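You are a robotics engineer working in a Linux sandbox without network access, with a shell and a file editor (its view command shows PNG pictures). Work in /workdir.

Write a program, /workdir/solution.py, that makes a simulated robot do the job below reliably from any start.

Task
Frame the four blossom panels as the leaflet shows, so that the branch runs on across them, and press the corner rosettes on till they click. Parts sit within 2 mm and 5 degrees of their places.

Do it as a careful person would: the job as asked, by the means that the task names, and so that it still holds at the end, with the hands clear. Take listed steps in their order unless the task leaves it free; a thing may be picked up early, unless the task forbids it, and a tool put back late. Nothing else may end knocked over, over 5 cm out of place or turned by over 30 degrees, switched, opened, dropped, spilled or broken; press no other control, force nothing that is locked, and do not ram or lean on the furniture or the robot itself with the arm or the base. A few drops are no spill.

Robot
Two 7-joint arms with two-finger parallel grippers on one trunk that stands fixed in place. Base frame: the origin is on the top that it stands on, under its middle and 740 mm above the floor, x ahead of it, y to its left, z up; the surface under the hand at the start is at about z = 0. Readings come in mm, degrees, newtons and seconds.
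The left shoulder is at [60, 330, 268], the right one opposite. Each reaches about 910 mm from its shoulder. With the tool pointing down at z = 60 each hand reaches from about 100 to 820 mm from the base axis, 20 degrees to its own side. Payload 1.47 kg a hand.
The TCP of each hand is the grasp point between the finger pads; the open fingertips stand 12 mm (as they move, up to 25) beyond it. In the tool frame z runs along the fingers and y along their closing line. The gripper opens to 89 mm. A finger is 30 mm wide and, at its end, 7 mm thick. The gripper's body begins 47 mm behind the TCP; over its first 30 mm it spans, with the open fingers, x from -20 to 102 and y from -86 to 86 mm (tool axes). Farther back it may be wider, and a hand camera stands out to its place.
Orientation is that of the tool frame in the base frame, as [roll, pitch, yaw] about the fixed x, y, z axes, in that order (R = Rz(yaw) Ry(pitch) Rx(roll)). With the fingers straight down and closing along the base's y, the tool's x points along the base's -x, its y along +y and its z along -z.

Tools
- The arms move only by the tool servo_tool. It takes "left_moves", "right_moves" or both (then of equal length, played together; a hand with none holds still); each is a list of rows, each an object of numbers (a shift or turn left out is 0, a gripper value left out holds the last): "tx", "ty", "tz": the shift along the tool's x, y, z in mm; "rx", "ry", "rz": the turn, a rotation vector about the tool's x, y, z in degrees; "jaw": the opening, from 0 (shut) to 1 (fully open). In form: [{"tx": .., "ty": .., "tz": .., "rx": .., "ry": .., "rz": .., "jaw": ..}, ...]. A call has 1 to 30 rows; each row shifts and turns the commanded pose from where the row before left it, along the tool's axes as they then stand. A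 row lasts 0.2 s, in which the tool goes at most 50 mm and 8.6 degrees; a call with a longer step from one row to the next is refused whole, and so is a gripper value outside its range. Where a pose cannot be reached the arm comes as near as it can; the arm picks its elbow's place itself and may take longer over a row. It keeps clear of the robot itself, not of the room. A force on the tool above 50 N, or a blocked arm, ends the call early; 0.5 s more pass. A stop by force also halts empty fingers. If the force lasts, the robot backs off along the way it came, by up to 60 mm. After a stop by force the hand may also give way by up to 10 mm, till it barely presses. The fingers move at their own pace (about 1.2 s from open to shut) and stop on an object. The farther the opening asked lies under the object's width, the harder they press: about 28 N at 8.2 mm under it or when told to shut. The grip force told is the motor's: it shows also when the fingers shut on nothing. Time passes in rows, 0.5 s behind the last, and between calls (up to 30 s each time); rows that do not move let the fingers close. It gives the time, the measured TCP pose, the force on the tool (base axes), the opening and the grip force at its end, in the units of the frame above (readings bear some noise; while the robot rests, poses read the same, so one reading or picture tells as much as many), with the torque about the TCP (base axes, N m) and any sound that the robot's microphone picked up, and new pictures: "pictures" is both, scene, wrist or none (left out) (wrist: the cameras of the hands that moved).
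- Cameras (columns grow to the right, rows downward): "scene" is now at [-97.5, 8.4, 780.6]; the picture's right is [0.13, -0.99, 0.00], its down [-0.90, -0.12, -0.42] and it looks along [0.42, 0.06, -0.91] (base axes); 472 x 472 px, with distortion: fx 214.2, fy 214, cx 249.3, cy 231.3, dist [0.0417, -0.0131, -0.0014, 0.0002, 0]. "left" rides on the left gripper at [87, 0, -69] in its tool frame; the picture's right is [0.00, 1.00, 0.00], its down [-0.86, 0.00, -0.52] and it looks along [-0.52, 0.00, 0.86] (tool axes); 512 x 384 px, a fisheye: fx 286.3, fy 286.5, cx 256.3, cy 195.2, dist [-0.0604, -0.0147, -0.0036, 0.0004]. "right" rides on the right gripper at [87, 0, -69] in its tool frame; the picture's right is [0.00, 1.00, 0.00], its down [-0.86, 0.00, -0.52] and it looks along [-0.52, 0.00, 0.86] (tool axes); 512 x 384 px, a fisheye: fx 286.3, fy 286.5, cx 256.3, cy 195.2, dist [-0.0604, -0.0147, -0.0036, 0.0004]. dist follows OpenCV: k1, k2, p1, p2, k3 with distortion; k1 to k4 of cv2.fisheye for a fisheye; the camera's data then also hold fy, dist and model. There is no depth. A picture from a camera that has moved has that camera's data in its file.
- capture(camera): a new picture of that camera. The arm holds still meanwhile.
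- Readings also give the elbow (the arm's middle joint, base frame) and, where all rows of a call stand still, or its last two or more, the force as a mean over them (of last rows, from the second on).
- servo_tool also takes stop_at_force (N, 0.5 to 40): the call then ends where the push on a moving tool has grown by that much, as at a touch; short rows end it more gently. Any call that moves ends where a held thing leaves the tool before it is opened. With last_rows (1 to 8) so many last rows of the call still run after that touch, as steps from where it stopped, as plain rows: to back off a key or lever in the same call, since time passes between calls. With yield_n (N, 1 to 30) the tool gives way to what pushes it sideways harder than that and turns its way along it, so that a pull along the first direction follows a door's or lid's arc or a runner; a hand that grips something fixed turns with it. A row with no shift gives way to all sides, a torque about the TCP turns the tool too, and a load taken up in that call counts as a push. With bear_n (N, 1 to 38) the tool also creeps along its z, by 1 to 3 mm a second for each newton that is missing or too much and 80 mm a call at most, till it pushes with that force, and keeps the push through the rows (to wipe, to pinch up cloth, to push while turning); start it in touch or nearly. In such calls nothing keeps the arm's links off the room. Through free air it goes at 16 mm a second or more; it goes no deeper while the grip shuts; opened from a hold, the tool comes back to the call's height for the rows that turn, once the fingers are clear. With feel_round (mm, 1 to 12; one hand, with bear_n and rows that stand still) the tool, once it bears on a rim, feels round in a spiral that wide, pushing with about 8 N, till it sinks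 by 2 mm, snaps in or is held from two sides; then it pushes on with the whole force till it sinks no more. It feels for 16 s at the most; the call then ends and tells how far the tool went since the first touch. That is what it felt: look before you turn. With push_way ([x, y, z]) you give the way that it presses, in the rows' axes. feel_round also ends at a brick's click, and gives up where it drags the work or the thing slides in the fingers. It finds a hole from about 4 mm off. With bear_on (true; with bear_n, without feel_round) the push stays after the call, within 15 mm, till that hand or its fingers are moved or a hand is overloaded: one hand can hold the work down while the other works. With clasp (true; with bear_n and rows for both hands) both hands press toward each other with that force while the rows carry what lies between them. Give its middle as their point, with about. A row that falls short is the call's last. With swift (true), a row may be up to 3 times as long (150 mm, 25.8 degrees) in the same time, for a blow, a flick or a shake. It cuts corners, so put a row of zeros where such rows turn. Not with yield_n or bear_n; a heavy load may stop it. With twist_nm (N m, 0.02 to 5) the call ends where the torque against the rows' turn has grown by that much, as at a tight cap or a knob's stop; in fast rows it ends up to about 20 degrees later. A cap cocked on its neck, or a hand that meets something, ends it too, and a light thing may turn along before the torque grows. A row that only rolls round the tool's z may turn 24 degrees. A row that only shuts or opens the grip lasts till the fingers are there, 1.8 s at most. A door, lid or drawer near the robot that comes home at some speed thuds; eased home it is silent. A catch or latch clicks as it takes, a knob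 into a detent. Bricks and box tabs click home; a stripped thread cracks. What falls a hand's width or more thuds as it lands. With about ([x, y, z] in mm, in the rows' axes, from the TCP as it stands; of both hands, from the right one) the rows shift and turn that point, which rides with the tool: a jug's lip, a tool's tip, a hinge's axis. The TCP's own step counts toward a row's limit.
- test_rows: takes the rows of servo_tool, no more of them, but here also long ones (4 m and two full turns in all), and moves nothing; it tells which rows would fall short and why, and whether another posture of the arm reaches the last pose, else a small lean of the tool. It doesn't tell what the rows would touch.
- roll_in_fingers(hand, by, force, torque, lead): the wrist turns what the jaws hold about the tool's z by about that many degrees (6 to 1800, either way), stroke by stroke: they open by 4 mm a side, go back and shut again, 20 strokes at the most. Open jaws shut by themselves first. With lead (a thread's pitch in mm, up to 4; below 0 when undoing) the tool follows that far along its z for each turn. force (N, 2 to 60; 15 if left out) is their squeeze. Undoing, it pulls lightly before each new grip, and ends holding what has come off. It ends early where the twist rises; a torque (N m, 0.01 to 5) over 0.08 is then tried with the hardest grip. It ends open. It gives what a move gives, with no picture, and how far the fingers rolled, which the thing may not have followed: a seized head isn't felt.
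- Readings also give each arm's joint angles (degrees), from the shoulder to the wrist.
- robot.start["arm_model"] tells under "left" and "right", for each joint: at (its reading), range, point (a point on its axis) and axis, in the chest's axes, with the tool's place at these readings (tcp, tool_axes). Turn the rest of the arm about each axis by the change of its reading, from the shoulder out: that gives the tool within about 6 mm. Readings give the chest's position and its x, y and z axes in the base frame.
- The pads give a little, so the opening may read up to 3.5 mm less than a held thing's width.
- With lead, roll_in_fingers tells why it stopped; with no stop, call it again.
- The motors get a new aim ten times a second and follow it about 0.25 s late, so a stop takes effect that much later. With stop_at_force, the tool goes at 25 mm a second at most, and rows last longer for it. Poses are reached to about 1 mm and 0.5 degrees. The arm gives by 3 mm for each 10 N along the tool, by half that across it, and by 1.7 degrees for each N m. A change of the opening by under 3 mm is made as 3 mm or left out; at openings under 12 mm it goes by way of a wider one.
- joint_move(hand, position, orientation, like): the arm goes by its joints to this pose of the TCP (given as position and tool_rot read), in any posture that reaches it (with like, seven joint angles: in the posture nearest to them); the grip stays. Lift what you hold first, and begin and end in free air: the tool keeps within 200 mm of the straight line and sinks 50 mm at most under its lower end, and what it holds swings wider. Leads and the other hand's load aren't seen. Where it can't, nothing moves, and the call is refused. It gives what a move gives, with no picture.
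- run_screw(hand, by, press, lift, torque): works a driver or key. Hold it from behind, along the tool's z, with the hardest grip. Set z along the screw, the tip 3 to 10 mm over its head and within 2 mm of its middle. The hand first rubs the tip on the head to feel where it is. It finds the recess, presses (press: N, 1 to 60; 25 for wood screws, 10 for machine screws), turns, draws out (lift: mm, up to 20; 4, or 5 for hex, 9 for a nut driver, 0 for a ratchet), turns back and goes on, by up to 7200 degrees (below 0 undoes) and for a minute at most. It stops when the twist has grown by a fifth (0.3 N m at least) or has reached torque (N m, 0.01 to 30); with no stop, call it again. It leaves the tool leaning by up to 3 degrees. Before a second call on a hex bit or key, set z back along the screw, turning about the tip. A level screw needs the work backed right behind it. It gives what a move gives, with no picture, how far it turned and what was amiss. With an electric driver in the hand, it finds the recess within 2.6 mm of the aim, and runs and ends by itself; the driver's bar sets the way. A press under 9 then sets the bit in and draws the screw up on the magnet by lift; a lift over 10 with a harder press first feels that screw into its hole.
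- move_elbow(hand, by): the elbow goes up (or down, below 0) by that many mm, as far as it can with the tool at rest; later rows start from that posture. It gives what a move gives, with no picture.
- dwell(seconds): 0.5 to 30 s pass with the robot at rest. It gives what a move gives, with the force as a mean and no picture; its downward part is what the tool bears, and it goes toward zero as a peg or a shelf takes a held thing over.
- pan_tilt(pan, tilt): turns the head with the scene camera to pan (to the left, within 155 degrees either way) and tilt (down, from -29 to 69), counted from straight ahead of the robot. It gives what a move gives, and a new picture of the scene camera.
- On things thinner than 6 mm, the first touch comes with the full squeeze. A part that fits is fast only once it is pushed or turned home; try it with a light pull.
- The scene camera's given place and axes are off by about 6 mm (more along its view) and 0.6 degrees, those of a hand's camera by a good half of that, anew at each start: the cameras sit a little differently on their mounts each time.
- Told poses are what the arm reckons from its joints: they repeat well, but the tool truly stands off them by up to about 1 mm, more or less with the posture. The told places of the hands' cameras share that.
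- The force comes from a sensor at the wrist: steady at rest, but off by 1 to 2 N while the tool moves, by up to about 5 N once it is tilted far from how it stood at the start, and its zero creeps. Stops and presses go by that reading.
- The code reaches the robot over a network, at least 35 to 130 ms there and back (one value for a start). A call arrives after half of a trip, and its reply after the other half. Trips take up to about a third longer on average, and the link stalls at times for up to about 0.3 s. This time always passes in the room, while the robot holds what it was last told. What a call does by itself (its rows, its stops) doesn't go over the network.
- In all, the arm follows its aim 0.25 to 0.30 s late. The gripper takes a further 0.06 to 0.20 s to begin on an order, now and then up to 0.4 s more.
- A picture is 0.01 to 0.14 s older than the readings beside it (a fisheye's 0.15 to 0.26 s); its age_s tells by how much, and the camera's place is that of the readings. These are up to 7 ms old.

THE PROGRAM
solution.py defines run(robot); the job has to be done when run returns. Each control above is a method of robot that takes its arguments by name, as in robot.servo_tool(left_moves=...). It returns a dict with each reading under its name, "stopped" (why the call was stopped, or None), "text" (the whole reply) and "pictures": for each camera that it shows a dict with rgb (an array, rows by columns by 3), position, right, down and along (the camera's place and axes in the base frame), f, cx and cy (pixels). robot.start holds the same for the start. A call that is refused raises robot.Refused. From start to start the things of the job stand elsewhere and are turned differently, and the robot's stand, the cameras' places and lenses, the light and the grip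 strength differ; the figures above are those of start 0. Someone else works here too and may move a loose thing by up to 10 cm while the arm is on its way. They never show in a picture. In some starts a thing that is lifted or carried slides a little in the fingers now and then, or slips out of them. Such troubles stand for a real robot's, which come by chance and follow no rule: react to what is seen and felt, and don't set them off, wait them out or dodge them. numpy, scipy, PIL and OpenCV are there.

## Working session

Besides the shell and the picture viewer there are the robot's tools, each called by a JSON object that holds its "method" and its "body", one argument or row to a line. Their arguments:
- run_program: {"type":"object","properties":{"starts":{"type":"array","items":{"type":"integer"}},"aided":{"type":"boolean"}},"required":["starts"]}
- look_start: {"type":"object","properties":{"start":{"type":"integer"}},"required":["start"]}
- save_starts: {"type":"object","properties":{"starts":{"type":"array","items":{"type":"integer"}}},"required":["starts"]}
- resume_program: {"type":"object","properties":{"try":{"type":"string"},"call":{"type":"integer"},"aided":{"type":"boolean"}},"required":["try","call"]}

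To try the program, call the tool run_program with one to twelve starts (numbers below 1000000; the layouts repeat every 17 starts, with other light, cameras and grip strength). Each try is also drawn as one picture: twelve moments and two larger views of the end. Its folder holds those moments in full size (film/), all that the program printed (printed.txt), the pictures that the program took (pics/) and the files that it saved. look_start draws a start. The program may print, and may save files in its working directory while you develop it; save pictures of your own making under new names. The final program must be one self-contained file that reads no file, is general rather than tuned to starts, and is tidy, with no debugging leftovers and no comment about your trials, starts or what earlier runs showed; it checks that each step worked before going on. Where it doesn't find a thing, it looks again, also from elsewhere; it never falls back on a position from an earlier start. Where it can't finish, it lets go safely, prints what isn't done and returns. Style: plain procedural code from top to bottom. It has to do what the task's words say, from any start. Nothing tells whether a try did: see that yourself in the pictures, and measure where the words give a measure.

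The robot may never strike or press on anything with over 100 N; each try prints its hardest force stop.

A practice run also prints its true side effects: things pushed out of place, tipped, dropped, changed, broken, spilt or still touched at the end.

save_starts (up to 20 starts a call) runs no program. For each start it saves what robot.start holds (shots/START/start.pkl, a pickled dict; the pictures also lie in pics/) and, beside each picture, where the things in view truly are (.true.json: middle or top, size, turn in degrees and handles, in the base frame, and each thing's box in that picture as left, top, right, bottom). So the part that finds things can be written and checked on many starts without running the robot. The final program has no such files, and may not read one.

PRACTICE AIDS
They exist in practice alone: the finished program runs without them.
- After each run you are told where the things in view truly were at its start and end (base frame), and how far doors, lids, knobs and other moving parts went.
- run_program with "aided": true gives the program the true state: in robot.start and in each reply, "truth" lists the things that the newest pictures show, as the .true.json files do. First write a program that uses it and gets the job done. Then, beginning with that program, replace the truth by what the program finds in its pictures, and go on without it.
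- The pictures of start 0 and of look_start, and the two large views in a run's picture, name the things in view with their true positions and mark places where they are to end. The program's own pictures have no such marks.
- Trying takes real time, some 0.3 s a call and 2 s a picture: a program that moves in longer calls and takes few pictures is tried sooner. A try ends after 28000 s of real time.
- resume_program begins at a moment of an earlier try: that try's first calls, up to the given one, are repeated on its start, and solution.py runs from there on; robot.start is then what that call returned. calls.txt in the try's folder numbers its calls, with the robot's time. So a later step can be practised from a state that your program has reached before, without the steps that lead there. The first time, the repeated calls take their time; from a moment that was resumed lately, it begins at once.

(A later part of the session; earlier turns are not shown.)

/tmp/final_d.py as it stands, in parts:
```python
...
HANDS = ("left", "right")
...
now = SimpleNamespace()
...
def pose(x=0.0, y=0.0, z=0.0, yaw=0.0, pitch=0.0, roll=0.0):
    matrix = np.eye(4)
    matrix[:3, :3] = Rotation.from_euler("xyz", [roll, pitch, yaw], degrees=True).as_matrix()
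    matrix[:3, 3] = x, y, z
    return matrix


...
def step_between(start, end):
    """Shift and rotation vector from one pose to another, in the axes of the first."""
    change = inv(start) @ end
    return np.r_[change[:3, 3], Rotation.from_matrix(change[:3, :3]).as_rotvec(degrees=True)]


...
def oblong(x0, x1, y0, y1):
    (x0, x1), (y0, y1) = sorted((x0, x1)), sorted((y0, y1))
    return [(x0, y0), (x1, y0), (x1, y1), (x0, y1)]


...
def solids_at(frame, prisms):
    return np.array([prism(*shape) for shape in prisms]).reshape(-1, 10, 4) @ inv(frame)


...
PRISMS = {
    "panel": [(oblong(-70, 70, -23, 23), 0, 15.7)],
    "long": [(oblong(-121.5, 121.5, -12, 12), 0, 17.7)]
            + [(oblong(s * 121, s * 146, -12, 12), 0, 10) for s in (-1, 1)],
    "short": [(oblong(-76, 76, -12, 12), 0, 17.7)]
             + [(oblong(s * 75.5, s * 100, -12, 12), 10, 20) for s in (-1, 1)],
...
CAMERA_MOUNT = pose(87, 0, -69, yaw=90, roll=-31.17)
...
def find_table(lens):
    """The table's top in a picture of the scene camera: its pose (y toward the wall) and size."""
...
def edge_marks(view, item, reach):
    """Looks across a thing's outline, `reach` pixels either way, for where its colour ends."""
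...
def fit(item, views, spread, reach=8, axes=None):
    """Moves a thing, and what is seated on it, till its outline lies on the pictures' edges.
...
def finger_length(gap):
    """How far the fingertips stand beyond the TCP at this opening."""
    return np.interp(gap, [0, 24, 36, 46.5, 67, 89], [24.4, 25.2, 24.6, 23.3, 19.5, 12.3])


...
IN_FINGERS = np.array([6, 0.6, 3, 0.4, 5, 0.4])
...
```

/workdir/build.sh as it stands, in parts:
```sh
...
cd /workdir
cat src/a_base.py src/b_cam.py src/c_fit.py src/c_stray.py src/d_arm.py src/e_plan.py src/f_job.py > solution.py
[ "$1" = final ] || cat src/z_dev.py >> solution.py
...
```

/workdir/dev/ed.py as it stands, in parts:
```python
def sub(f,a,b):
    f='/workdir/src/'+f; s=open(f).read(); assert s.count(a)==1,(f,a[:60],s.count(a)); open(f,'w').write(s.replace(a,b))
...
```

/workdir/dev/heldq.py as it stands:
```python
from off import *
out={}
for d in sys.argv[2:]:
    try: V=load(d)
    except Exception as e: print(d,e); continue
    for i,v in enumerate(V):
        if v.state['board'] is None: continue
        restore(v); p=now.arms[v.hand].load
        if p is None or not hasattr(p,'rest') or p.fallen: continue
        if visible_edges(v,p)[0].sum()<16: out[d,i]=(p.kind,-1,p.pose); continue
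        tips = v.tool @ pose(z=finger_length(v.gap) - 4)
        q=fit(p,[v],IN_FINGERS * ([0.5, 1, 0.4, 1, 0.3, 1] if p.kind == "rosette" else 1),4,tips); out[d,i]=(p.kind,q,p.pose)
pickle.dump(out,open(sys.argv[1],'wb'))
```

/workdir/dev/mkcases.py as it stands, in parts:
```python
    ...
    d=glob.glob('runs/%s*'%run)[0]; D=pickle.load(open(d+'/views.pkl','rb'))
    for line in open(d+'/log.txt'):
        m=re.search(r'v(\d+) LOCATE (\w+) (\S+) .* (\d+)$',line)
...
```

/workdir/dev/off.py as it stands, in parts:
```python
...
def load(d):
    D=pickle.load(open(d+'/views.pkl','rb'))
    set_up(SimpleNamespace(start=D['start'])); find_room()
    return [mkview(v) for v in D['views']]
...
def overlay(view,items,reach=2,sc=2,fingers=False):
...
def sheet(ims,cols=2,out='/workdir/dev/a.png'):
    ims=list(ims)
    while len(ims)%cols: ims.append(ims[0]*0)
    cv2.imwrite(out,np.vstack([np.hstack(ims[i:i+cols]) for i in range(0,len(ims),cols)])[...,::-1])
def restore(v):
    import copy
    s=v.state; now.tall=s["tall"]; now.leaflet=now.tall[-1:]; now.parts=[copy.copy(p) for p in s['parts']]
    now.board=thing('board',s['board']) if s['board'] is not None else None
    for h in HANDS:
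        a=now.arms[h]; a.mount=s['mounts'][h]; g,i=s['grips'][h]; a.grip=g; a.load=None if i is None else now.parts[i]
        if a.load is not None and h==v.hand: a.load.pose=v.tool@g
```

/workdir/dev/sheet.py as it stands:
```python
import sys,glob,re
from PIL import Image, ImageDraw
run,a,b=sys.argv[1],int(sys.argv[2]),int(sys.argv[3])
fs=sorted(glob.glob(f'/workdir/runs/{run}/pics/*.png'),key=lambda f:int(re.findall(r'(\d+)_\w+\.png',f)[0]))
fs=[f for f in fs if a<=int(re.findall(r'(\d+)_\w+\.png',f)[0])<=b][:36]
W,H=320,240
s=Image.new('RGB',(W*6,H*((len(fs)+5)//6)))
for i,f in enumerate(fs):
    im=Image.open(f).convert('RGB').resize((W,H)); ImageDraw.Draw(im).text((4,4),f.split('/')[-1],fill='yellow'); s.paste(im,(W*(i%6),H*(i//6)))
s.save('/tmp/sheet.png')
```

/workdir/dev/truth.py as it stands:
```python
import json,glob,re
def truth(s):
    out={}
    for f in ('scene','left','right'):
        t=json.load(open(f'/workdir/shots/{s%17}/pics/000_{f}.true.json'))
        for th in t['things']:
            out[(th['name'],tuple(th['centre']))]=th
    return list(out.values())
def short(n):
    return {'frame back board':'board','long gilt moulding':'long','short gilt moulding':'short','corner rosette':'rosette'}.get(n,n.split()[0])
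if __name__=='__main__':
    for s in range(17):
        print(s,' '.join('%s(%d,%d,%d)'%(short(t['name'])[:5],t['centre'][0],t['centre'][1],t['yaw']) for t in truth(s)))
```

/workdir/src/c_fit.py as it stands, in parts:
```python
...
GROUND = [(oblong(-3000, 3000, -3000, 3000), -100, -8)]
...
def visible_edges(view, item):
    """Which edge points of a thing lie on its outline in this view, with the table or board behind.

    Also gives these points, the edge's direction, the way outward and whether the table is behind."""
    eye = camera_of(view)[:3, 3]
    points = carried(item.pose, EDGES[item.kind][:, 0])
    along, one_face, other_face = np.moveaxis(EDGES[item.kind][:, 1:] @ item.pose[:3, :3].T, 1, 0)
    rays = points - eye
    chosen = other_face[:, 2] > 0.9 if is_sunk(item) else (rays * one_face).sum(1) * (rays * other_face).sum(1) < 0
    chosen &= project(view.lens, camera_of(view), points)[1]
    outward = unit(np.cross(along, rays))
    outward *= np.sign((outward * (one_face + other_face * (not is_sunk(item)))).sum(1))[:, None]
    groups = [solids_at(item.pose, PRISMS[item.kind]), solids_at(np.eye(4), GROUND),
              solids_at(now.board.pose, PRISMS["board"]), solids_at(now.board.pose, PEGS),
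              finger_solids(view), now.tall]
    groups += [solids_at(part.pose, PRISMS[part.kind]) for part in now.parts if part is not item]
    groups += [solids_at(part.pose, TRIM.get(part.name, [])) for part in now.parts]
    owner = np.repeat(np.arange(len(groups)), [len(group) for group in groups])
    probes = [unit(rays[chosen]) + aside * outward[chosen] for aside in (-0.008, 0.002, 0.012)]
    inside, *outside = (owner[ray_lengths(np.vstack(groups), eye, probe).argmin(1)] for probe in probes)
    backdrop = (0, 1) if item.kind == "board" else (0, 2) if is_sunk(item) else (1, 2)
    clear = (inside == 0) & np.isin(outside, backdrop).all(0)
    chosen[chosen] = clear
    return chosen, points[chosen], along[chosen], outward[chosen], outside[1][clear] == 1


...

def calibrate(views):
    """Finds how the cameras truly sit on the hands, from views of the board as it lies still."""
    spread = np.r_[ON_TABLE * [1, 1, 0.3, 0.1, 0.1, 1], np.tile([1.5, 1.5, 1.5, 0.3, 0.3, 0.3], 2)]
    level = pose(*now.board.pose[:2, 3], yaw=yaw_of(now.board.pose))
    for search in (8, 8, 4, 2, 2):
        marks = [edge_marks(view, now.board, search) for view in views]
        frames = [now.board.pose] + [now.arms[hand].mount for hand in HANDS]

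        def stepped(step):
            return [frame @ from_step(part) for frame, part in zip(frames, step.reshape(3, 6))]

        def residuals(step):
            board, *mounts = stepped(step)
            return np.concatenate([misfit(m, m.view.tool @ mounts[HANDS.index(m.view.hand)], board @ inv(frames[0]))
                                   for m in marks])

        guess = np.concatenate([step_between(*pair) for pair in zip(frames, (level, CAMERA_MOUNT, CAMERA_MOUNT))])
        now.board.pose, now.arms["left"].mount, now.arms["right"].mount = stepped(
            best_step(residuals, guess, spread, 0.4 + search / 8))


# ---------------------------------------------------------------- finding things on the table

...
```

```bash
cd /workdir && export PYTHONPATH=dev:$PYTHONPATH OMP_NUM_THREADS=1; python3 - <<'EOF'
from ed import *
sub('c_fit.py','''    groups = [solids_at(item.pose, PRISMS[item.kind]), solids_at(np.eye(4), GROUND),
''','''    x, y = np.array(now.table_size) / 2 + 25
    groups = [solids_at(item.pose, PRISMS[item.kind]), solids_at(now.table, [(oblong(-x, x, -y, y), -12, -8)]),
''')
EOF
./build.sh; R=$(ls runs/*/views.pkl | tail -24 | sed 's,/views.pkl,,'); python3 dev/heldq.py /tmp/q1.pkl $R; python3 - <<'EOF'
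from off import *
a,b=pickle.load(open('/tmp/q0.pkl','rb')),pickle.load(open('/tmp/q1.pkl','rb'))
print(len(a))
for k in a:
    d=step_between(a[k][2],b[k][2])
    if abs(a[k][1]-b[k][1])>0.05 or b[k][1]<0.7: print(k,a[k][0],'%.2f %.2f'%(a[k][1],b[k][1]),d.round(1))
import glob
for f in sorted(glob.glob('/workdir/shots/*/start.pkl'))[:400:6]:
    st=pickle.load(open(f,'rb')); t,s=find_table(st['pictures']['scene']); print(np.round(s).astype(int),end=' ')
EOF
```

```text
runs/053_start184 'right'
710
('runs/049_start228', 92) rosette -1.00 -1.00 [ 0.  0.  0.  0. -0.  0.]
('runs/049_start228', 93) rosette -1.00 -1.00 [-0.  0.  0.  0. -0.  0.]
('runs/049_start228', 94) rosette -1.00 -1.00 [-0. -0.  0. -0.  0. -0.]
('runs/049_start228', 99) rosette -1.00 -1.00 [ 0.  0.  0.  0. -0.  0.]
('runs/049_start228', 100) rosette -1.00 -1.00 [ 0.  0.  0. -0. -0.  0.]
('runs/049_start228', 101) rosette -1.00 -1.00 [ 0.  0.  0. -0. -0.  0.]
('runs/049_start228', 106) rosette -1.00 -1.00 [-0.  0.  0.  0. -0.  0.]
('runs/049_start228', 107) rosette -1.00 -1.00 [ 0. -0.  0. -0. -0. -0.]
('runs/049_start228', 108) rosette -1.00 -1.00 [ 0.  0.  0.  0. -0. -0.]
('runs/049_start228', 116) rosette -1.00 -1.00 [ 0. -0.  0.  0. -0. -0.]
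('runs/049_start228', 117) rosette -1.00 -1.00 [ 0. -0.  0.  0. -0. -0.]
('runs/049_start229', 165) rosette -1.00 -1.00 [ 0.  0. -0. -0.  0. -0.]
('runs/049_start229', 166) rosette -1.00 -1.00 [0. 0. 0. 0. 0. 0.]
('runs/049_start229', 171) rosette -1.00 -1.00 [-0.  0.  0. -0. -0.  0.]
('runs/049_start229', 172) rosette -1.00 -1.00 [-0. -0.  0. -0. -0.  0.]
('runs/049_start229', 173) rosette -1.00 -1.00 [ 0.  0.  0. -0. -0. -0.]
('runs/049_start229', 178) rosette -1.00 -1.00 [ 0. -0.  0. -0.  0.  0.]
('runs/049_start229', 179) rosette -1.00 -1.00 [ 0. -0.  0.  0. -0. -0.]
('runs/049_start229', 180) rosette -1.00 -1.00 [ 0.  0. -0.  0. -0.  0.]
('runs/049_start230', 46) long 0.67 1.00 [ 0. -0. -0. -0. -0. -0.]
('runs/049_start230', 66) rosette -1.00 -1.00 [-0.  0.  0. -0. -0.  0.]
('runs/049_start230', 67) rosette -1.00 -1.00 [ 0. -0.  0. -0. -0.  0.]
('runs/049_start230', 68) rosette -1.00 -1.00 [ 0.  0.  0. -0. -0.  0.]
('runs/049_start230', 72) rosette -1.00 -1.00 [ 0.  0.  0. -0. -0. -0.]
('runs/049_start230', 73) rosette -1.00 -1.00 [ 0. -0. -0. -0. -0.  0.]
('runs/049_start230', 74) rosette -1.00 -1.00 [ 0.  0. -0.  0.  0.  0.]
('runs/049_start230', 79) rosette -1.00 -1.00 [ 0.  0.  0. -0.  0.  0.]
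('runs/049_start230', 80) rosette -1.00 -1.00 [ 0. -0.  0. -0.  0.  0.]
('runs/049_start230', 81) rosette -1.00 -1.00 [0. 0. 0. 0. 0. 0.]
('runs/049_start230', 87) rosette -1.00 -1.00 [ 0.  0.  0.  0. -0.  0.]
('runs/049_start230', 88) rosette -1.00 -1.00 [ 0. -0.  0.  0. -0.  0.]
('runs/049_start231', 14) panel 0.56 1.00 [0. 0. 0. 0. 0. 0.]
('runs/049_start231', 34) panel 0.50 0.50 [ 0. -0.  0. -0.  0. -0.]
('runs/049_start231', 79) rosette -1.00 -1.00 [ 0.  0.  0.  0.  0. -0.]
('runs/049_start231', 80) rosette -1.00 -1.00 [ 0.  0. -0.  0.  0.  0.]
('runs/049_start231', 85) rosette -1.00 -1.00 [ 0. -0.  0. -0. -0.  0.]
('runs/049_start231', 86) rosette -1.00 -1.00 [-0. -0.  0. -0. -0.  0.]
('runs/049_start231', 87) rosette -1.00 -1.00 [-0. -0.  0.  0.  0.  0.]
('runs/049_start231', 91) rosette -1.00 -1.00 [-0. -0.  0.  0.  0.  0.]
('runs/049_start231', 92) rosette -1.00 -1.00 [-0.  0.  0.  0.  0.  0.]
('runs/049_start231', 93) rosette -1.00 -1.00 [ 0.  0.  0. -0.  0.  0.]
('runs/052_start184', 34) panel 0.68 0.68 [0. 0. 0. 0. 0. 0.]
('runs/052_start184', 72) rosette -1.00 -1.00 [ 0. -0.  0. -0. -0.  0.]
('runs/052_start184', 73) rosette -1.00 -1.00 [ 0.  0.  0.  0. -0.  0.]
('runs/052_start184', 78) rosette -1.00 -1.00 [ 0. -0.  0. -0.  0.  0.]
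('runs/052_start184', 79) rosette -1.00 -1.00 [-0. -0.  0.  0.  0. -0.]
('runs/052_start184', 80) rosette -1.00 -1.00 [ 0.  0.  0. -0. -0. -0.]
('runs/052_start184', 84) rosette -1.00 -1.00 [-0.  0. -0. -0.  0. -0.]
('runs/052_start184', 85) rosette -1.00 -1.00 [-0.  0.  0. -0. -0. -0.]
('runs/052_start184', 86) rosette -1.00 -1.00 [-0.  0.  0.  0.  0.  0.]
('runs/052_start184', 93) rosette -1.00 -1.00 [ 0.  0. -0. -0.  0.  0.]
('runs/052_start184', 94) rosette -1.00 -1.00 [ 0.  0.  0. -0.  0.  0.]
('runs/054_start14', 95) rosette -1.00 -1.00 [ 0. -0. -0.  0.  0.  0.]
('runs/054_start14', 96) rosette -1.00 -1.00 [-0.  0.  0.  0.  0. -0.]
('runs/054_start14', 101) rosette -1.00 -1.00 [ 0.  0.  0. -0. -0. -0.]
('runs/054_start14', 102) rosette -1.00 -1.00 [ 0. -0. -0. -0. -0. -0.]
('runs/054_start14', 103) rosette -1.00 -1.00 [ 0.  0.  0.  0. -0. -0.]
('runs/054_start14', 108) rosette -1.00 -1.00 [-0.  0.  0.  0.  0.  0.]
('runs/054_start14', 109) rosette -1.00 -1.00 [ 0. -0.  0.  0. -0. -0.]
('runs/054_start14', 110) rosette -1.00 -1.00 [ 0.  0.  0.  0. -0. -0.]
('runs/054_start14', 117) rosette -1.00 -1.00 [-0.  0. -0.  0.  0. -0.]
('runs/054_start14', 118) rosette -1.00 -1.00 [ 0. -0.  0. -0. -0.  0.]
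('runs/057_start117', 47) panel 0.59 1.00 [-0.   0.   0.1  0.   0.1 -0. ]
('runs/057_start117', 264) rosette -1.00 -1.00 [ 0.  0. -0. -0.  0.  0.]
('runs/057_start117', 265) rosette -1.00 -1.00 [ 0. -0.  0. -0.  0.  0.]
('runs/057_start117', 266) rosette -1.00 -1.00 [0. 0. 0. 0. 0. 0.]
('runs/057_start117', 381) rosette -1.00 -1.00 [ 0. -0.  0.  0.  0. -0.]
('runs/057_start117', 382) rosette -1.00 -1.00 [-0.  0.  0. -0. -0. -0.]
('runs/057_start117', 387) rosette -1.00 -1.00 [ 0.  0.  0. -0. -0.  0.]
('runs/057_start117', 388) rosette -1.00 -1.00 [ 0.  0.  0.  0. -0. -0.]
('runs/057_start117', 389) rosette -1.00 -1.00 [ 0. -0.  0.  0.  0. -0.]
('runs/082_start274', 72) rosette -1.00 -1.00 [-0.  0. -0. -0. -0.  0.]
('runs/082_start274', 73) rosette -1.00 -1.00 [ 0. -0.  0.  0.  0.  0.]
('runs/082_start274', 74) rosette -1.00 -1.00 [0. 0. 0. 0. 0. 0.]
('runs/082_start274', 79) rosette -1.00 -1.00 [-0. -0.  0.  0. -0.  0.]
('runs/082_start274', 82) rosette -1.00 -1.00 [ 0.  0.  0. -0. -0. -0.]
('runs/082_start274', 83) rosette -1.00 -1.00 [ 0.  0. -0. -0. -0. -0.]
('runs/082_start274', 84) rosette -1.00 -1.00 [ 0.  0.  0. -0. -0. -0.]
('runs/082_start274', 89) rosette -1.00 -1.00 [ 0.  0.  0.  0.  0. -0.]
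('runs/082_start274', 90) rosette -1.00 -1.00 [-0.  0.  0. -0.  0.  0.]
('runs/082_start274', 91) rosette -1.00 -1.00 [ 0. -0.  0. -0.  0.  0.]
('runs/082_start274', 96) rosette -1.00 -1.00 [-0.  0. -0.  0. -0.  0.]
('runs/082_start274', 97) rosette -1.00 -1.00 [ 0.  0.  0. -0.  0. -0.]
('runs/082_start274', 98) rosette -1.00 -1.00 [-0. -0. -0.  0.  0.  0.]
('runs/082_start276', 20) panel 0.65 0.65 [ 0.  0. -0. -0. -0. -0.]
('runs/082_start276', 70) rosette -1.00 -1.00 [ 0.  0.  0.  0. -0. -0.]
('runs/082_start276', 71) rosette -1.00 -1.00 [ 0.  0.  0.  0. -0. -0.]
('runs/082_start276', 72) rosette -1.00 -1.00 [-0. -0.  0. -0. -0. -0.]
('runs/082_start276', 75) rosette -1.00 -1.00 [-0.  0. -0.  0.  0. -0.]
('runs/082_start276', 78) rosette -1.00 -1.00 [ 0.  0.  0.  0. -0.  0.]
('runs/082_start276', 79) rosette -1.00 -1.00 [-0.  0.  0.  0. -0.  0.]
('runs/082_start276', 80) rosette -1.00 -1.00 [-0.  0.  0.  0. -0.  0.]
('runs/082_start276', 85) rosette -1.00 -1.00 [ 0.  0.  0.  0. -0. -0.]
('runs/082_start276', 86) rosette -1.00 -1.00 [ 0.  0.  0.  0. -0. -0.]
('runs/082_start276', 87) rosette -1.00 -1.00 [ 0. -0.  0.  0.  0. -0.]
('runs/082_start276', 93) rosette -1.00 -1.00 [ 0. -0.  0. -0.  0.  0.]
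('runs/082_start276', 94) rosette -1.00 -1.00 [ 0. -0.  0. -0.  0.  0.]
('runs/082_start282', 14) panel 0.48 0.68 [ 0.  0. -0. -0.  0.  0.]
('runs/082_start282', 25) panel 0.56 0.84 [-0.  0.  0.  0. -0.  0.]
('runs/082_start282', 33) panel 0.50 0.50 [-0. -0.  0.  0.  0. -0.]
('runs/082_start282', 46) panel 0.61 0.61 [-0. -0.  0. -0. -0. -0.]
('runs/082_start282', 87) rosette -1.00 -1.00 [-0.  0.  0. -0. -0. -0.]
('runs/082_start282', 88) rosette -1.00 -1.00 [ 0.  0.  0.  0.  0. -0.]
('runs/082_start282', 93) rosette -1.00 -1.00 [ 0. -0.  0.  0. -0.  0.]
('runs/082_start282', 94) rosette -1.00 -1.00 [-0.  0.  0.  0. -0.  0.]
('runs/082_start282', 95) rosette -1.00 -1.00 [ 0.  0.  0.  0. -0.  0.]
('runs/082_start282', 96) rosette -1.00 -1.00 [ 0.  0. -0.  0. -0. -0.]
('runs/082_start282', 97) rosette -1.00 -1.00 [ 0.  0.  0.  0. -0. -0.]
('runs/082_start282', 98) rosette -1.00 -1.00 [ 0.  0.  0.  0. -0. -0.]
('runs/082_start282', 103) rosette -1.00 -1.00 [0. 0. 0. 0. 0. 0.]
('runs/082_start282', 104) rosette -1.00 -1.00 [0. 0. 0. 0. 0. 0.]
('runs/082_start282', 108) rosette -1.00 -1.00 [ 0.  0.  0. -0.  0.  0.]
('runs/082_start282', 109) rosette -1.00 -1.00 [ 0.  0.  0. -0.  0.  0.]
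('runs/082_start282', 110) rosette -1.00 -1.00 [0. 0. 0. 0. 0. 0.]
('runs/082_start286', 93) rosette -1.00 -1.00 [-0. -0.  0.  0. -0.  0.]
('runs/082_start286', 94) rosette -1.00 -1.00 [ 0.  0.  0.  0. -0.  0.]
('runs/082_start286', 98) rosette -1.00 -1.00 [ 0. -0. -0.  0.  0.  0.]
('runs/082_start286', 99) rosette -1.00 -1.00 [ 0.  0.  0.  0.  0. -0.]
('runs/082_start286', 100) rosette -1.00 -1.00 [ 0.  0.  0.  0.  0. -0.]
('runs/082_start286', 105) rosette -1.00 -1.00 [-0.  0.  0. -0.  0.  0.]
('runs/082_start286', 106) rosette -1.00 -1.00 [-0.  0.  0. -0.  0.  0.]
('runs/082_start286', 107) rosette -1.00 -1.00 [ 0.  0.  0. -0. -0. -0.]
('runs/082_start286', 116) rosette -1.00 -1.00 [ 0.  0. -0.  0.  0. -0.]
('runs/082_start286', 117) rosette -1.00 -1.00 [ 0.  0.  0. -0. -0.  0.]
[1305  820] [1301  824] [1300  815] [1279  795] [1268  801] [1295  810] [1309  822] [1311  831] [1300  810] [1290  812] [1308  820] [1300  818] [1305  815] [1295  815] [1308  813] [1296  811] [1285  810] [1290  810] [1275  810] [1315  830] [1310  825] [1315  825] [1290  810] [1298  810] [1306  821] [1330  835] [1295  805] 
```

```bash
cd /workdir && export PYTHONPATH=dev:$PYTHONPATH OMP_NUM_THREADS=1; python3 - <<'EOF'
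from off import *
ims=[]
for d,i in (('049_start231',34),('082_start282',33),('082_start282',46),('082_start276',20)):
    V=load('/workdir/runs/'+d)
    v=V[i]; restore(v)
    p=now.arms[v.hand].load
    tips = v.tool @ pose(z=finger_length(v.gap) - 4)
    print(d,i,[round(fit(p,[v],IN_FINGERS,r,tips),2) for r in (4,)])
    m=edge_marks(v,p,3); print(m.shift.round(1),m.found*1,m.lengthwise*1)
    ims.append(overlay(v,[p]))
    print([l for l in open('/workdir/runs/'+d+'/log.txt') if ' v%d '%i in l and 'fit' in l])
sheet(ims)
EOF
```

```text
049_start231 34 [np.float64(0.5)]
[ 0.   0.1  0.3  0.3  0.2 -0.8 -0.8  1.2  0.9 -0.7 -0.6 -0.2  0.  -0.2  0.2  0.1  0.  -0.  -0.   0.1  0.  -0.4 -0.4 -0.3 -0.2  0.   0.4 -4.4 -4.2 -4.  -4.  -4.3 -4.2 -4.3 -4.3 -4.4 -4.3 -4.  -4.4
 -4.5  0.1  0.1  0.2] [1 1 1 1 1 1 1 1 1 1 1 1 1 1 1 1 1 1 1 1 1 1 1 1 1 1 1 0 0 0 0 0 0 0 0 0 0 0 0 0 1 1 1] [1 1 1 1 1 1 1 1 1 1 1 0 0 0 0 0 0 0 0 0 0 1 1 1 1 1 1 0 0 0 0 0 0 0 0 0 0 0 0 0 0 0 0]
['  296 v34    fit blue q0.50 [1.2, -0.0, -0.1, -0.1, -0.2, -0.0]\n', '  296 v34    fit blue q0.76 [2.6, 0.0, -0.2, -0.0, -0.1, 0.1]\n', '  296 v34    fit blue q0.76 [2.6, 0.0, -0.2, -0.0, -0.1, 0.1]\n']
082_start282 33 [np.float64(0.5)]
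[ 0.1 -0.1  0.2  0.   0.2  0.3  1.8  0.6 -0.3 -0.5 -0.1 -0.1 -0.2  0.3  0.2  0.  -0.1 -0.1 -0.1 -0.1 -0.4 -0.3 -0.3 -0.1 -0.   0.2 -4.4 -4.2 -4.5 -4.2 -4.5 -4.5 -4.2 -4.2 -4.  -4.2 -4.2 -4.2 -4.2
  0.4  0.   0.1] [1 1 1 1 1 1 1 1 1 1 1 1 1 1 1 1 1 1 1 1 1 1 1 1 1 1 0 0 0 0 0 0 0 0 0 0 0 0 0 1 1 1] [1 1 1 1 1 1 1 1 1 1 0 0 0 0 0 0 0 0 0 0 1 1 1 1 1 1 0 0 0 0 0 0 0 0 0 0 0 0 0 0 0 0]
['  340 v33    fit blue q0.50 [0.9, -0.1, 0.2, -0.1, -0.0, -0.1]\n', '  340 v33    fit blue q0.77 [2.2, -0.1, 0.1, 0.0, 0.1, 0.0]\n', '  340 v33    fit blue q0.77 [2.2, -0.1, 0.1, 0.0, 0.1, 0.0]\n']
082_start282 46 [np.float64(0.61)]
[ 0.1  0.1  0.   0.1 -0.   0.2 -0.9  0.   0.8  1.5  1.   1.   0.5  0.2 -0.5 -0.5 -0.5 -0.8 -0.8 -0.8  0.5  1.2  1.   1.   1.5  1.8  0.2 -0.2 -0.2 -0.2  0.2 -0.  -0.1 -0.2  0.5  1.   1.   0.1  0.
  0.   0.   0.  -0.1 -0.2] [1 1 1 1 1 1 1 0 0 0 0 0 0 0 1 1 1 1 1 1 1 1 1 1 1 1 1 1 1 1 1 1 1 1 1 1 1 1 1 1 1 1 1 1] [1 1 1 1 1 1 1 1 1 1 1 1 1 1 0 0 0 0 0 0 0 0 0 0 0 0 0 0 0 0 1 1 1 1 0 0 0 0 0 0 0 0 0 0]
['  434 v46    fit pink q0.61 [-0.1, -0.2, -0.9, 0.0, 0.9, -0.2]\n', '  434 v46    fit pink q0.61 [-0.1, -0.2, -0.9, 0.0, 0.9, -0.2]\n', '  434 v46    fit pink q0.61 [-0.1, -0.2, -0.9, 0.0, 0.9, -0.2]\n', '  434 v46    fit board q0.93 [-0.2, 0.3, 0.7, 0.1, -0.0, 0.0]\n']
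082_start276 20 [np.float64(0.65)]
[-0.   0.   0.  -0.2  0.  -0.   0.1  0.   0.4 -0.2  0.   0.   0.1  0.1 -0.   0.  -0.  -0.1 -0.  -0.1  0.   0.2 -0.1 -1.1 -0.1  0.1 -0.1  0.   0.  -5.2 -5.2 -5.2 -5.2 -5.2 -0.  -2.7 -1.8] [1 1 1 1 1 1 1 1 1 1 1 1 1 1 1 1 1 1 1 1 1 1 1 1 1 1 1 1 1 0 0 0 0 0 1 1 1] [1 1 1 1 1 1 1 1 0 0 0 0 0 0 0 0 0 1 1 1 1 1 1 1 1 1 1 1 1 0 0 0 0 0 0 0 0]
['  195 v20    fit blue q0.65 [-0.2, -0.0, 0.2, 0.0, 0.1, -0.1]\n', '  195 v20    fit blue q0.65 [-0.2, -0.0, 0.2, 0.0, 0.1, -0.1]\n', '  195 v20    fit blue q0.61 [-4.2, -0.2, 1.0, 0.0, -1.0, -0.4]\n', '  195 v20    fit board q1.00 [0.1, -0.4, 0.5, 0.0, 0.0, -0.0]\n']
```

View /workdir/dev/a.png

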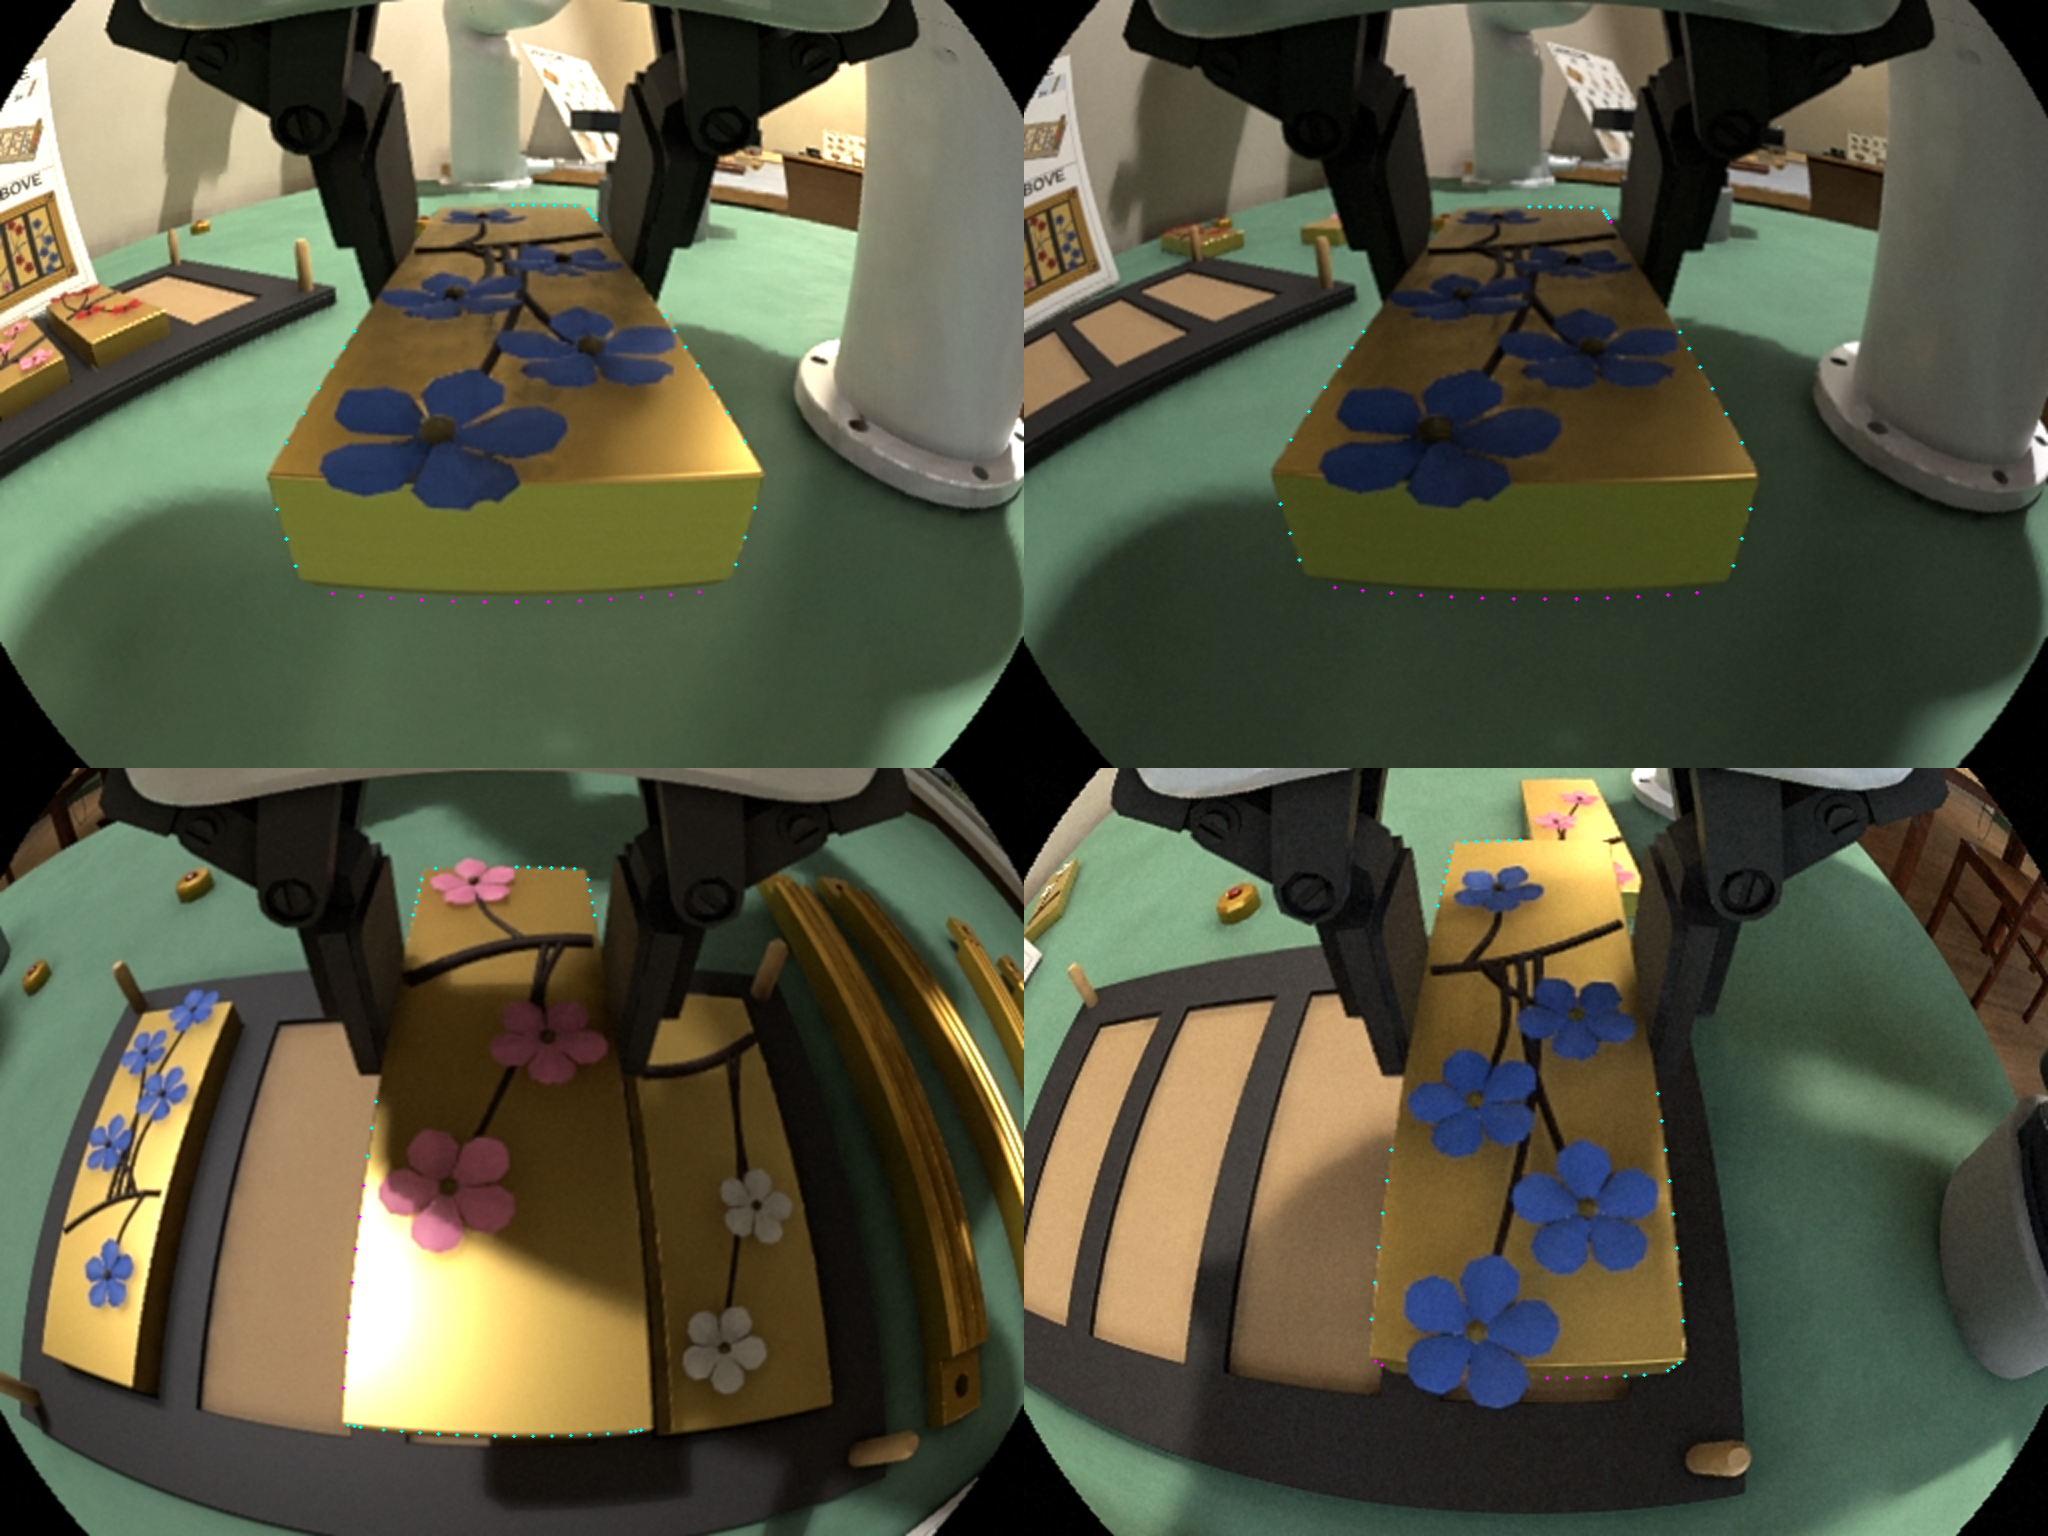

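```bash
cd /workdir && ls runs/080_start276/pics | grep png | sort -n | tr '\n' ' ' | cut -c900-2400; python3 dev/sheet.py 080_start276 455 640
```

```text
g 412_right.png 420_right.png 423_right.png 440_right.png 447_right.png 451_right.png 453_right.png 459_right.png 461_right.png 464_right.png 466_right.png 471_right.png 474_right.png 497_left.png 504_left.png 508_left.png 511_left.png 519_left.png 522_left.png 539_left.png 547_left.png 551_left.png 553_left.png 558_left.png 560_left.png 564_left.png 566_left.png 575_left.png 577_left.png 581_left.png 583_left.png 591_left.png 593_left.png 597_left.png 599_left.png 605_left.png 607_left.png 612_left.png 614_left.png 619_left.png 621_left.png 628_left.png 630_left.png 634_left.png 636_left.png 643_left.png 659_left.png 663_left.png 666_left.png 671_left.png 674_left.png 682_right.png 685_right.png 689_right.png 692_right.png 696_right.png 707_right.png 714_right.png 718_right.png 720_right.png 726_right.png 729_right.png 746_right.png 753_right.png 756_right.png 758_right.png 762_right.png 766_right.png 783_right.png 790_right.png 797_right.png 801_right.png 803_right.png 806_right.png 810_right.png 831_right.png 838_right.png 841_right.png 843_right.png 847_right.png 851_right.png 868_right.png 876_right.png 883_right.png 890_right.png 911_left.png 919_left.png 923_left.png 925_left.png 928_left.png 932_left.png 
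```

View /tmp/sheet.png

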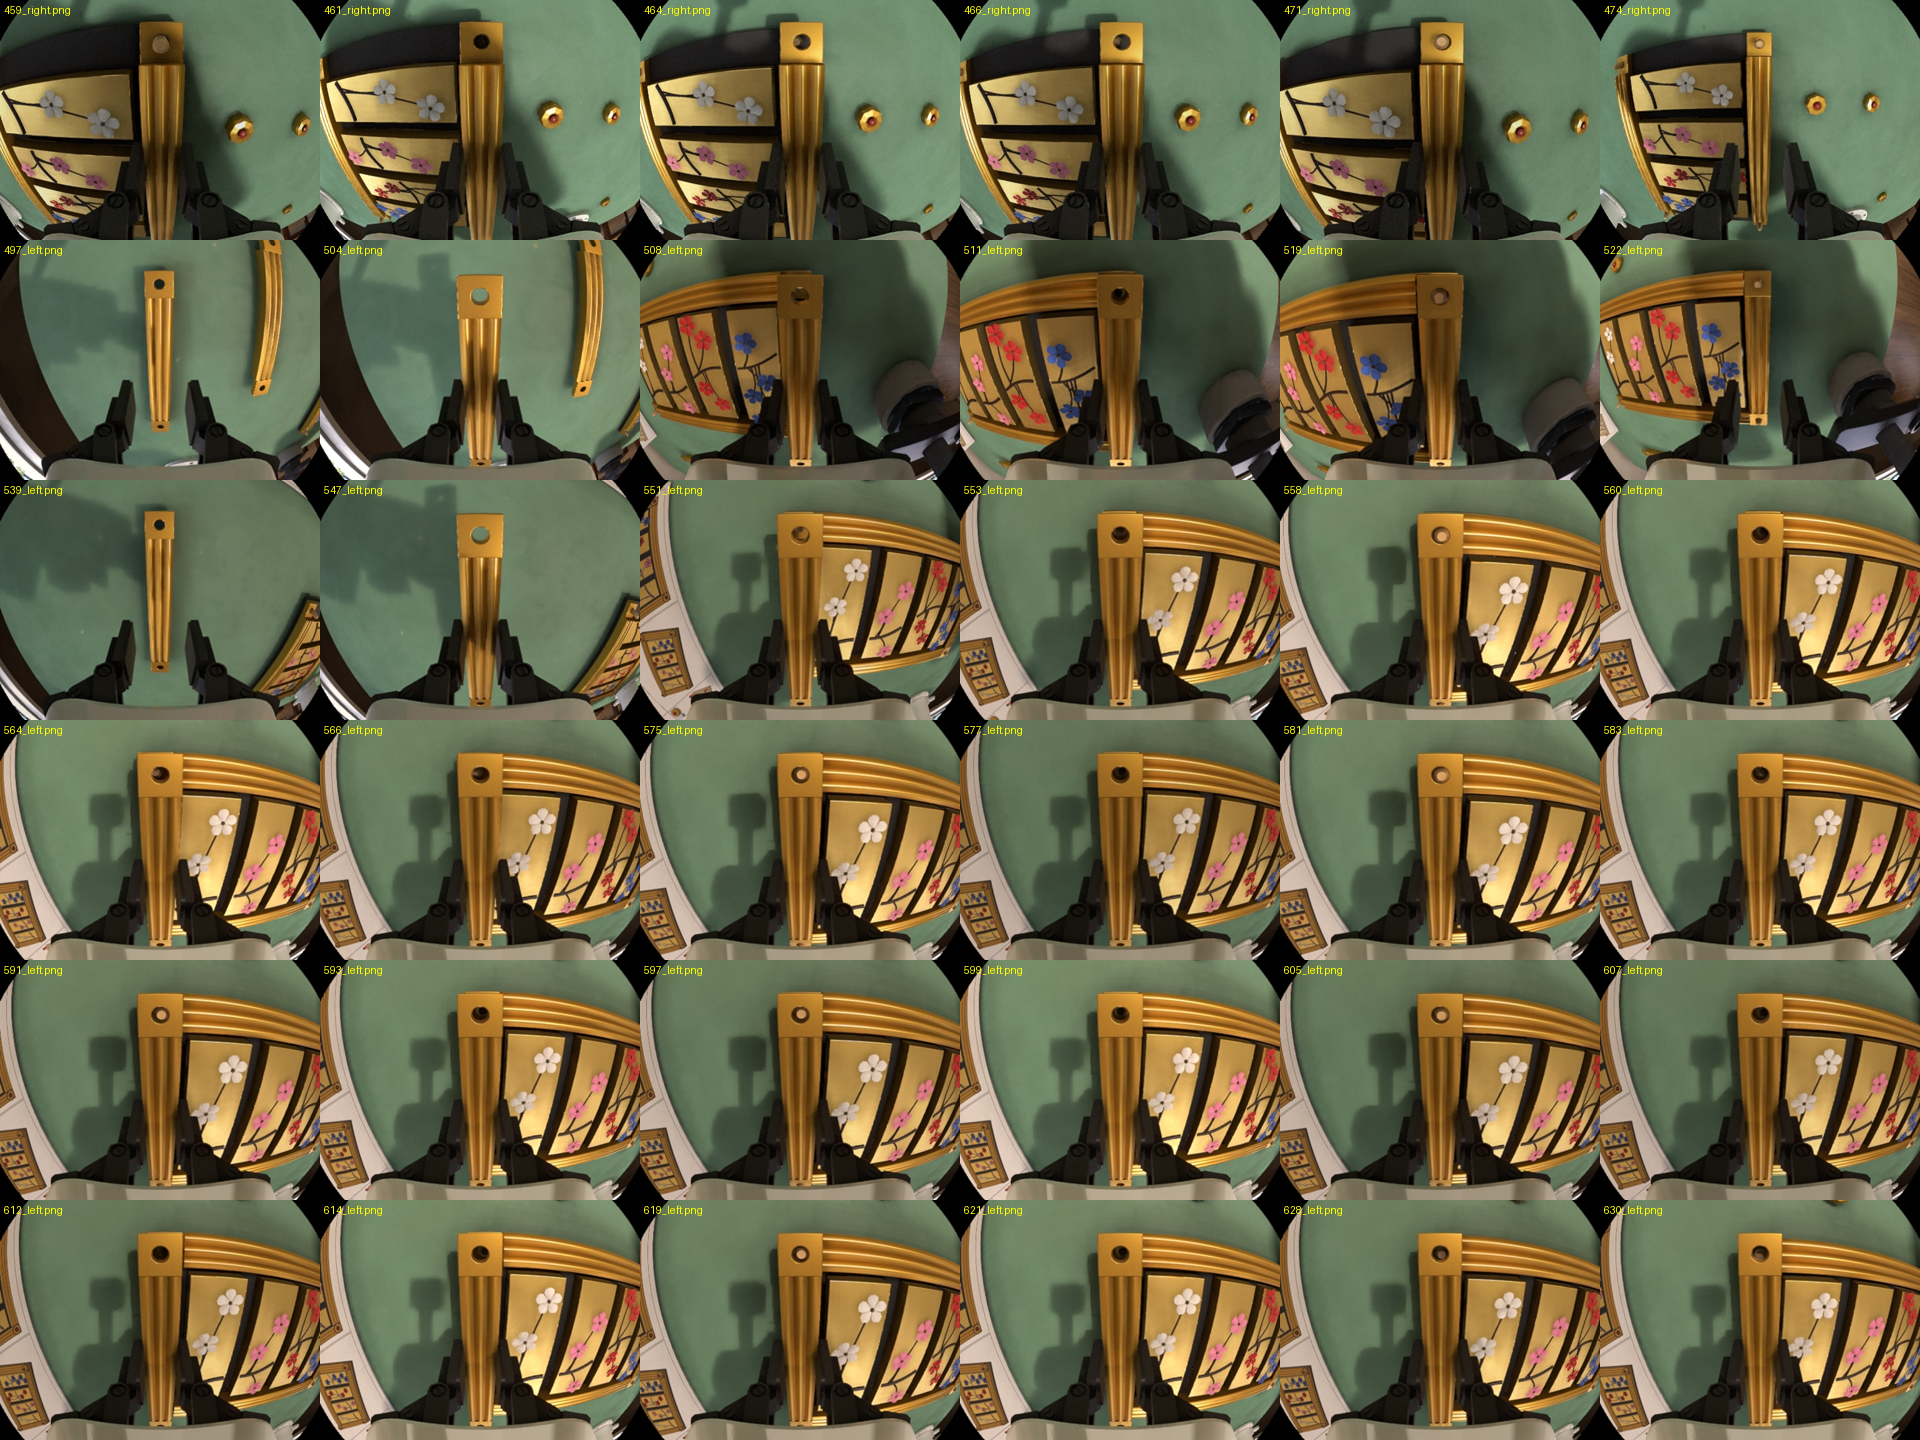

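```bash
cd /workdir && export PYTHONPATH=dev:$PYTHONPATH OMP_NUM_THREADS=1; cat > dev/calprior.py <<'EOF'
from off import *
import re,inspect
src=open('/workdir/src/c_fit.py').read()
body=src[src.index('def calibrate'):src.index('# ---------------------------------------------------------------- finding things')]
for d in sys.argv[1:]:
    V=load(d); line_=[l for l in open(d+'/log.txt') if 'mounts' in l][0]; n=int(line_.split('mounts')[1].split()[0])
    out=[]
    for prior in ('1.5, 1.5, 1.5','3, 3, 5'):
        ns=dict(vars(S)); exec(body.replace('1.5, 1.5, 1.5',prior),ns)
        restore(V[n-1]); ns['calibrate'](V[:n])
        out.append(np.array([step_between(CAMERA_MOUNT,now.arms[h].mount) for h in HANDS]).ravel())
    print(d[-12:],n,out[0][[0,1,2,6,7,8]].round(1),'change',(out[1]-out[0]).round(2))
EOF
python3 dev/calprior.py runs/082_start282 runs/082_start286 runs/082_start274 runs/049_start231 runs/049_start228 runs/054_start14 runs/049_start225 runs/049_start184
```

```text
082_start282 13 [-2.1 -0.3 -1.6  2.1  3.9 10.4] change [-0.01 -0.07  0.06 -0.01  0.    0.   -0.   -0.03  0.1   0.   -0.    0.  ]
082_start286 13 [-2.  -2.3  0.9 -0.4 -0.   3.3] change [-0.02 -0.08  0.07 -0.01  0.    0.   -0.01 -0.06  0.07 -0.    0.    0.  ]
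082_start274 16 [-0.  -4.3 -3.6  0.3  1.1  5.1] change [-0.   -0.05  0.03 -0.01  0.    0.   -0.   -0.03  0.06 -0.    0.    0.  ]
049_start231 13 [ 0.6 -0.4 -0.7 -2.2  5.5 -1.9] change [ 0.01  0.07 -0.07  0.01 -0.   -0.   -0.01  0.12 -0.07  0.02  0.    0.  ]
049_start228 16 [-3.4 -4.7  3.3 -2.7  1.4  1. ] change [-0.03 -0.1   0.08 -0.01  0.01 -0.   -0.01 -0.05  0.07 -0.    0.   -0.  ]
/054_start14 13 [-1.2  1.6 -4.1  2.8  4.1 -0.6] change [ 0.01  0.1  -0.11  0.01 -0.   -0.    0.02  0.12 -0.1   0.01 -0.   -0.  ]
049_start225 16 [-2.   1.2 -2.5  0.5  2.9  0.5] change [-0.01  0.06 -0.06  0.01  0.   -0.   -0.    0.07 -0.05  0.01  0.    0.  ]
049_start184 13 [ 0.4  2.6  1.8 -0.3 -0.6  0.1] change [-0.    0.01  0.01  0.   -0.    0.   -0.   -0.01  0.   -0.    0.    0.  ]
```

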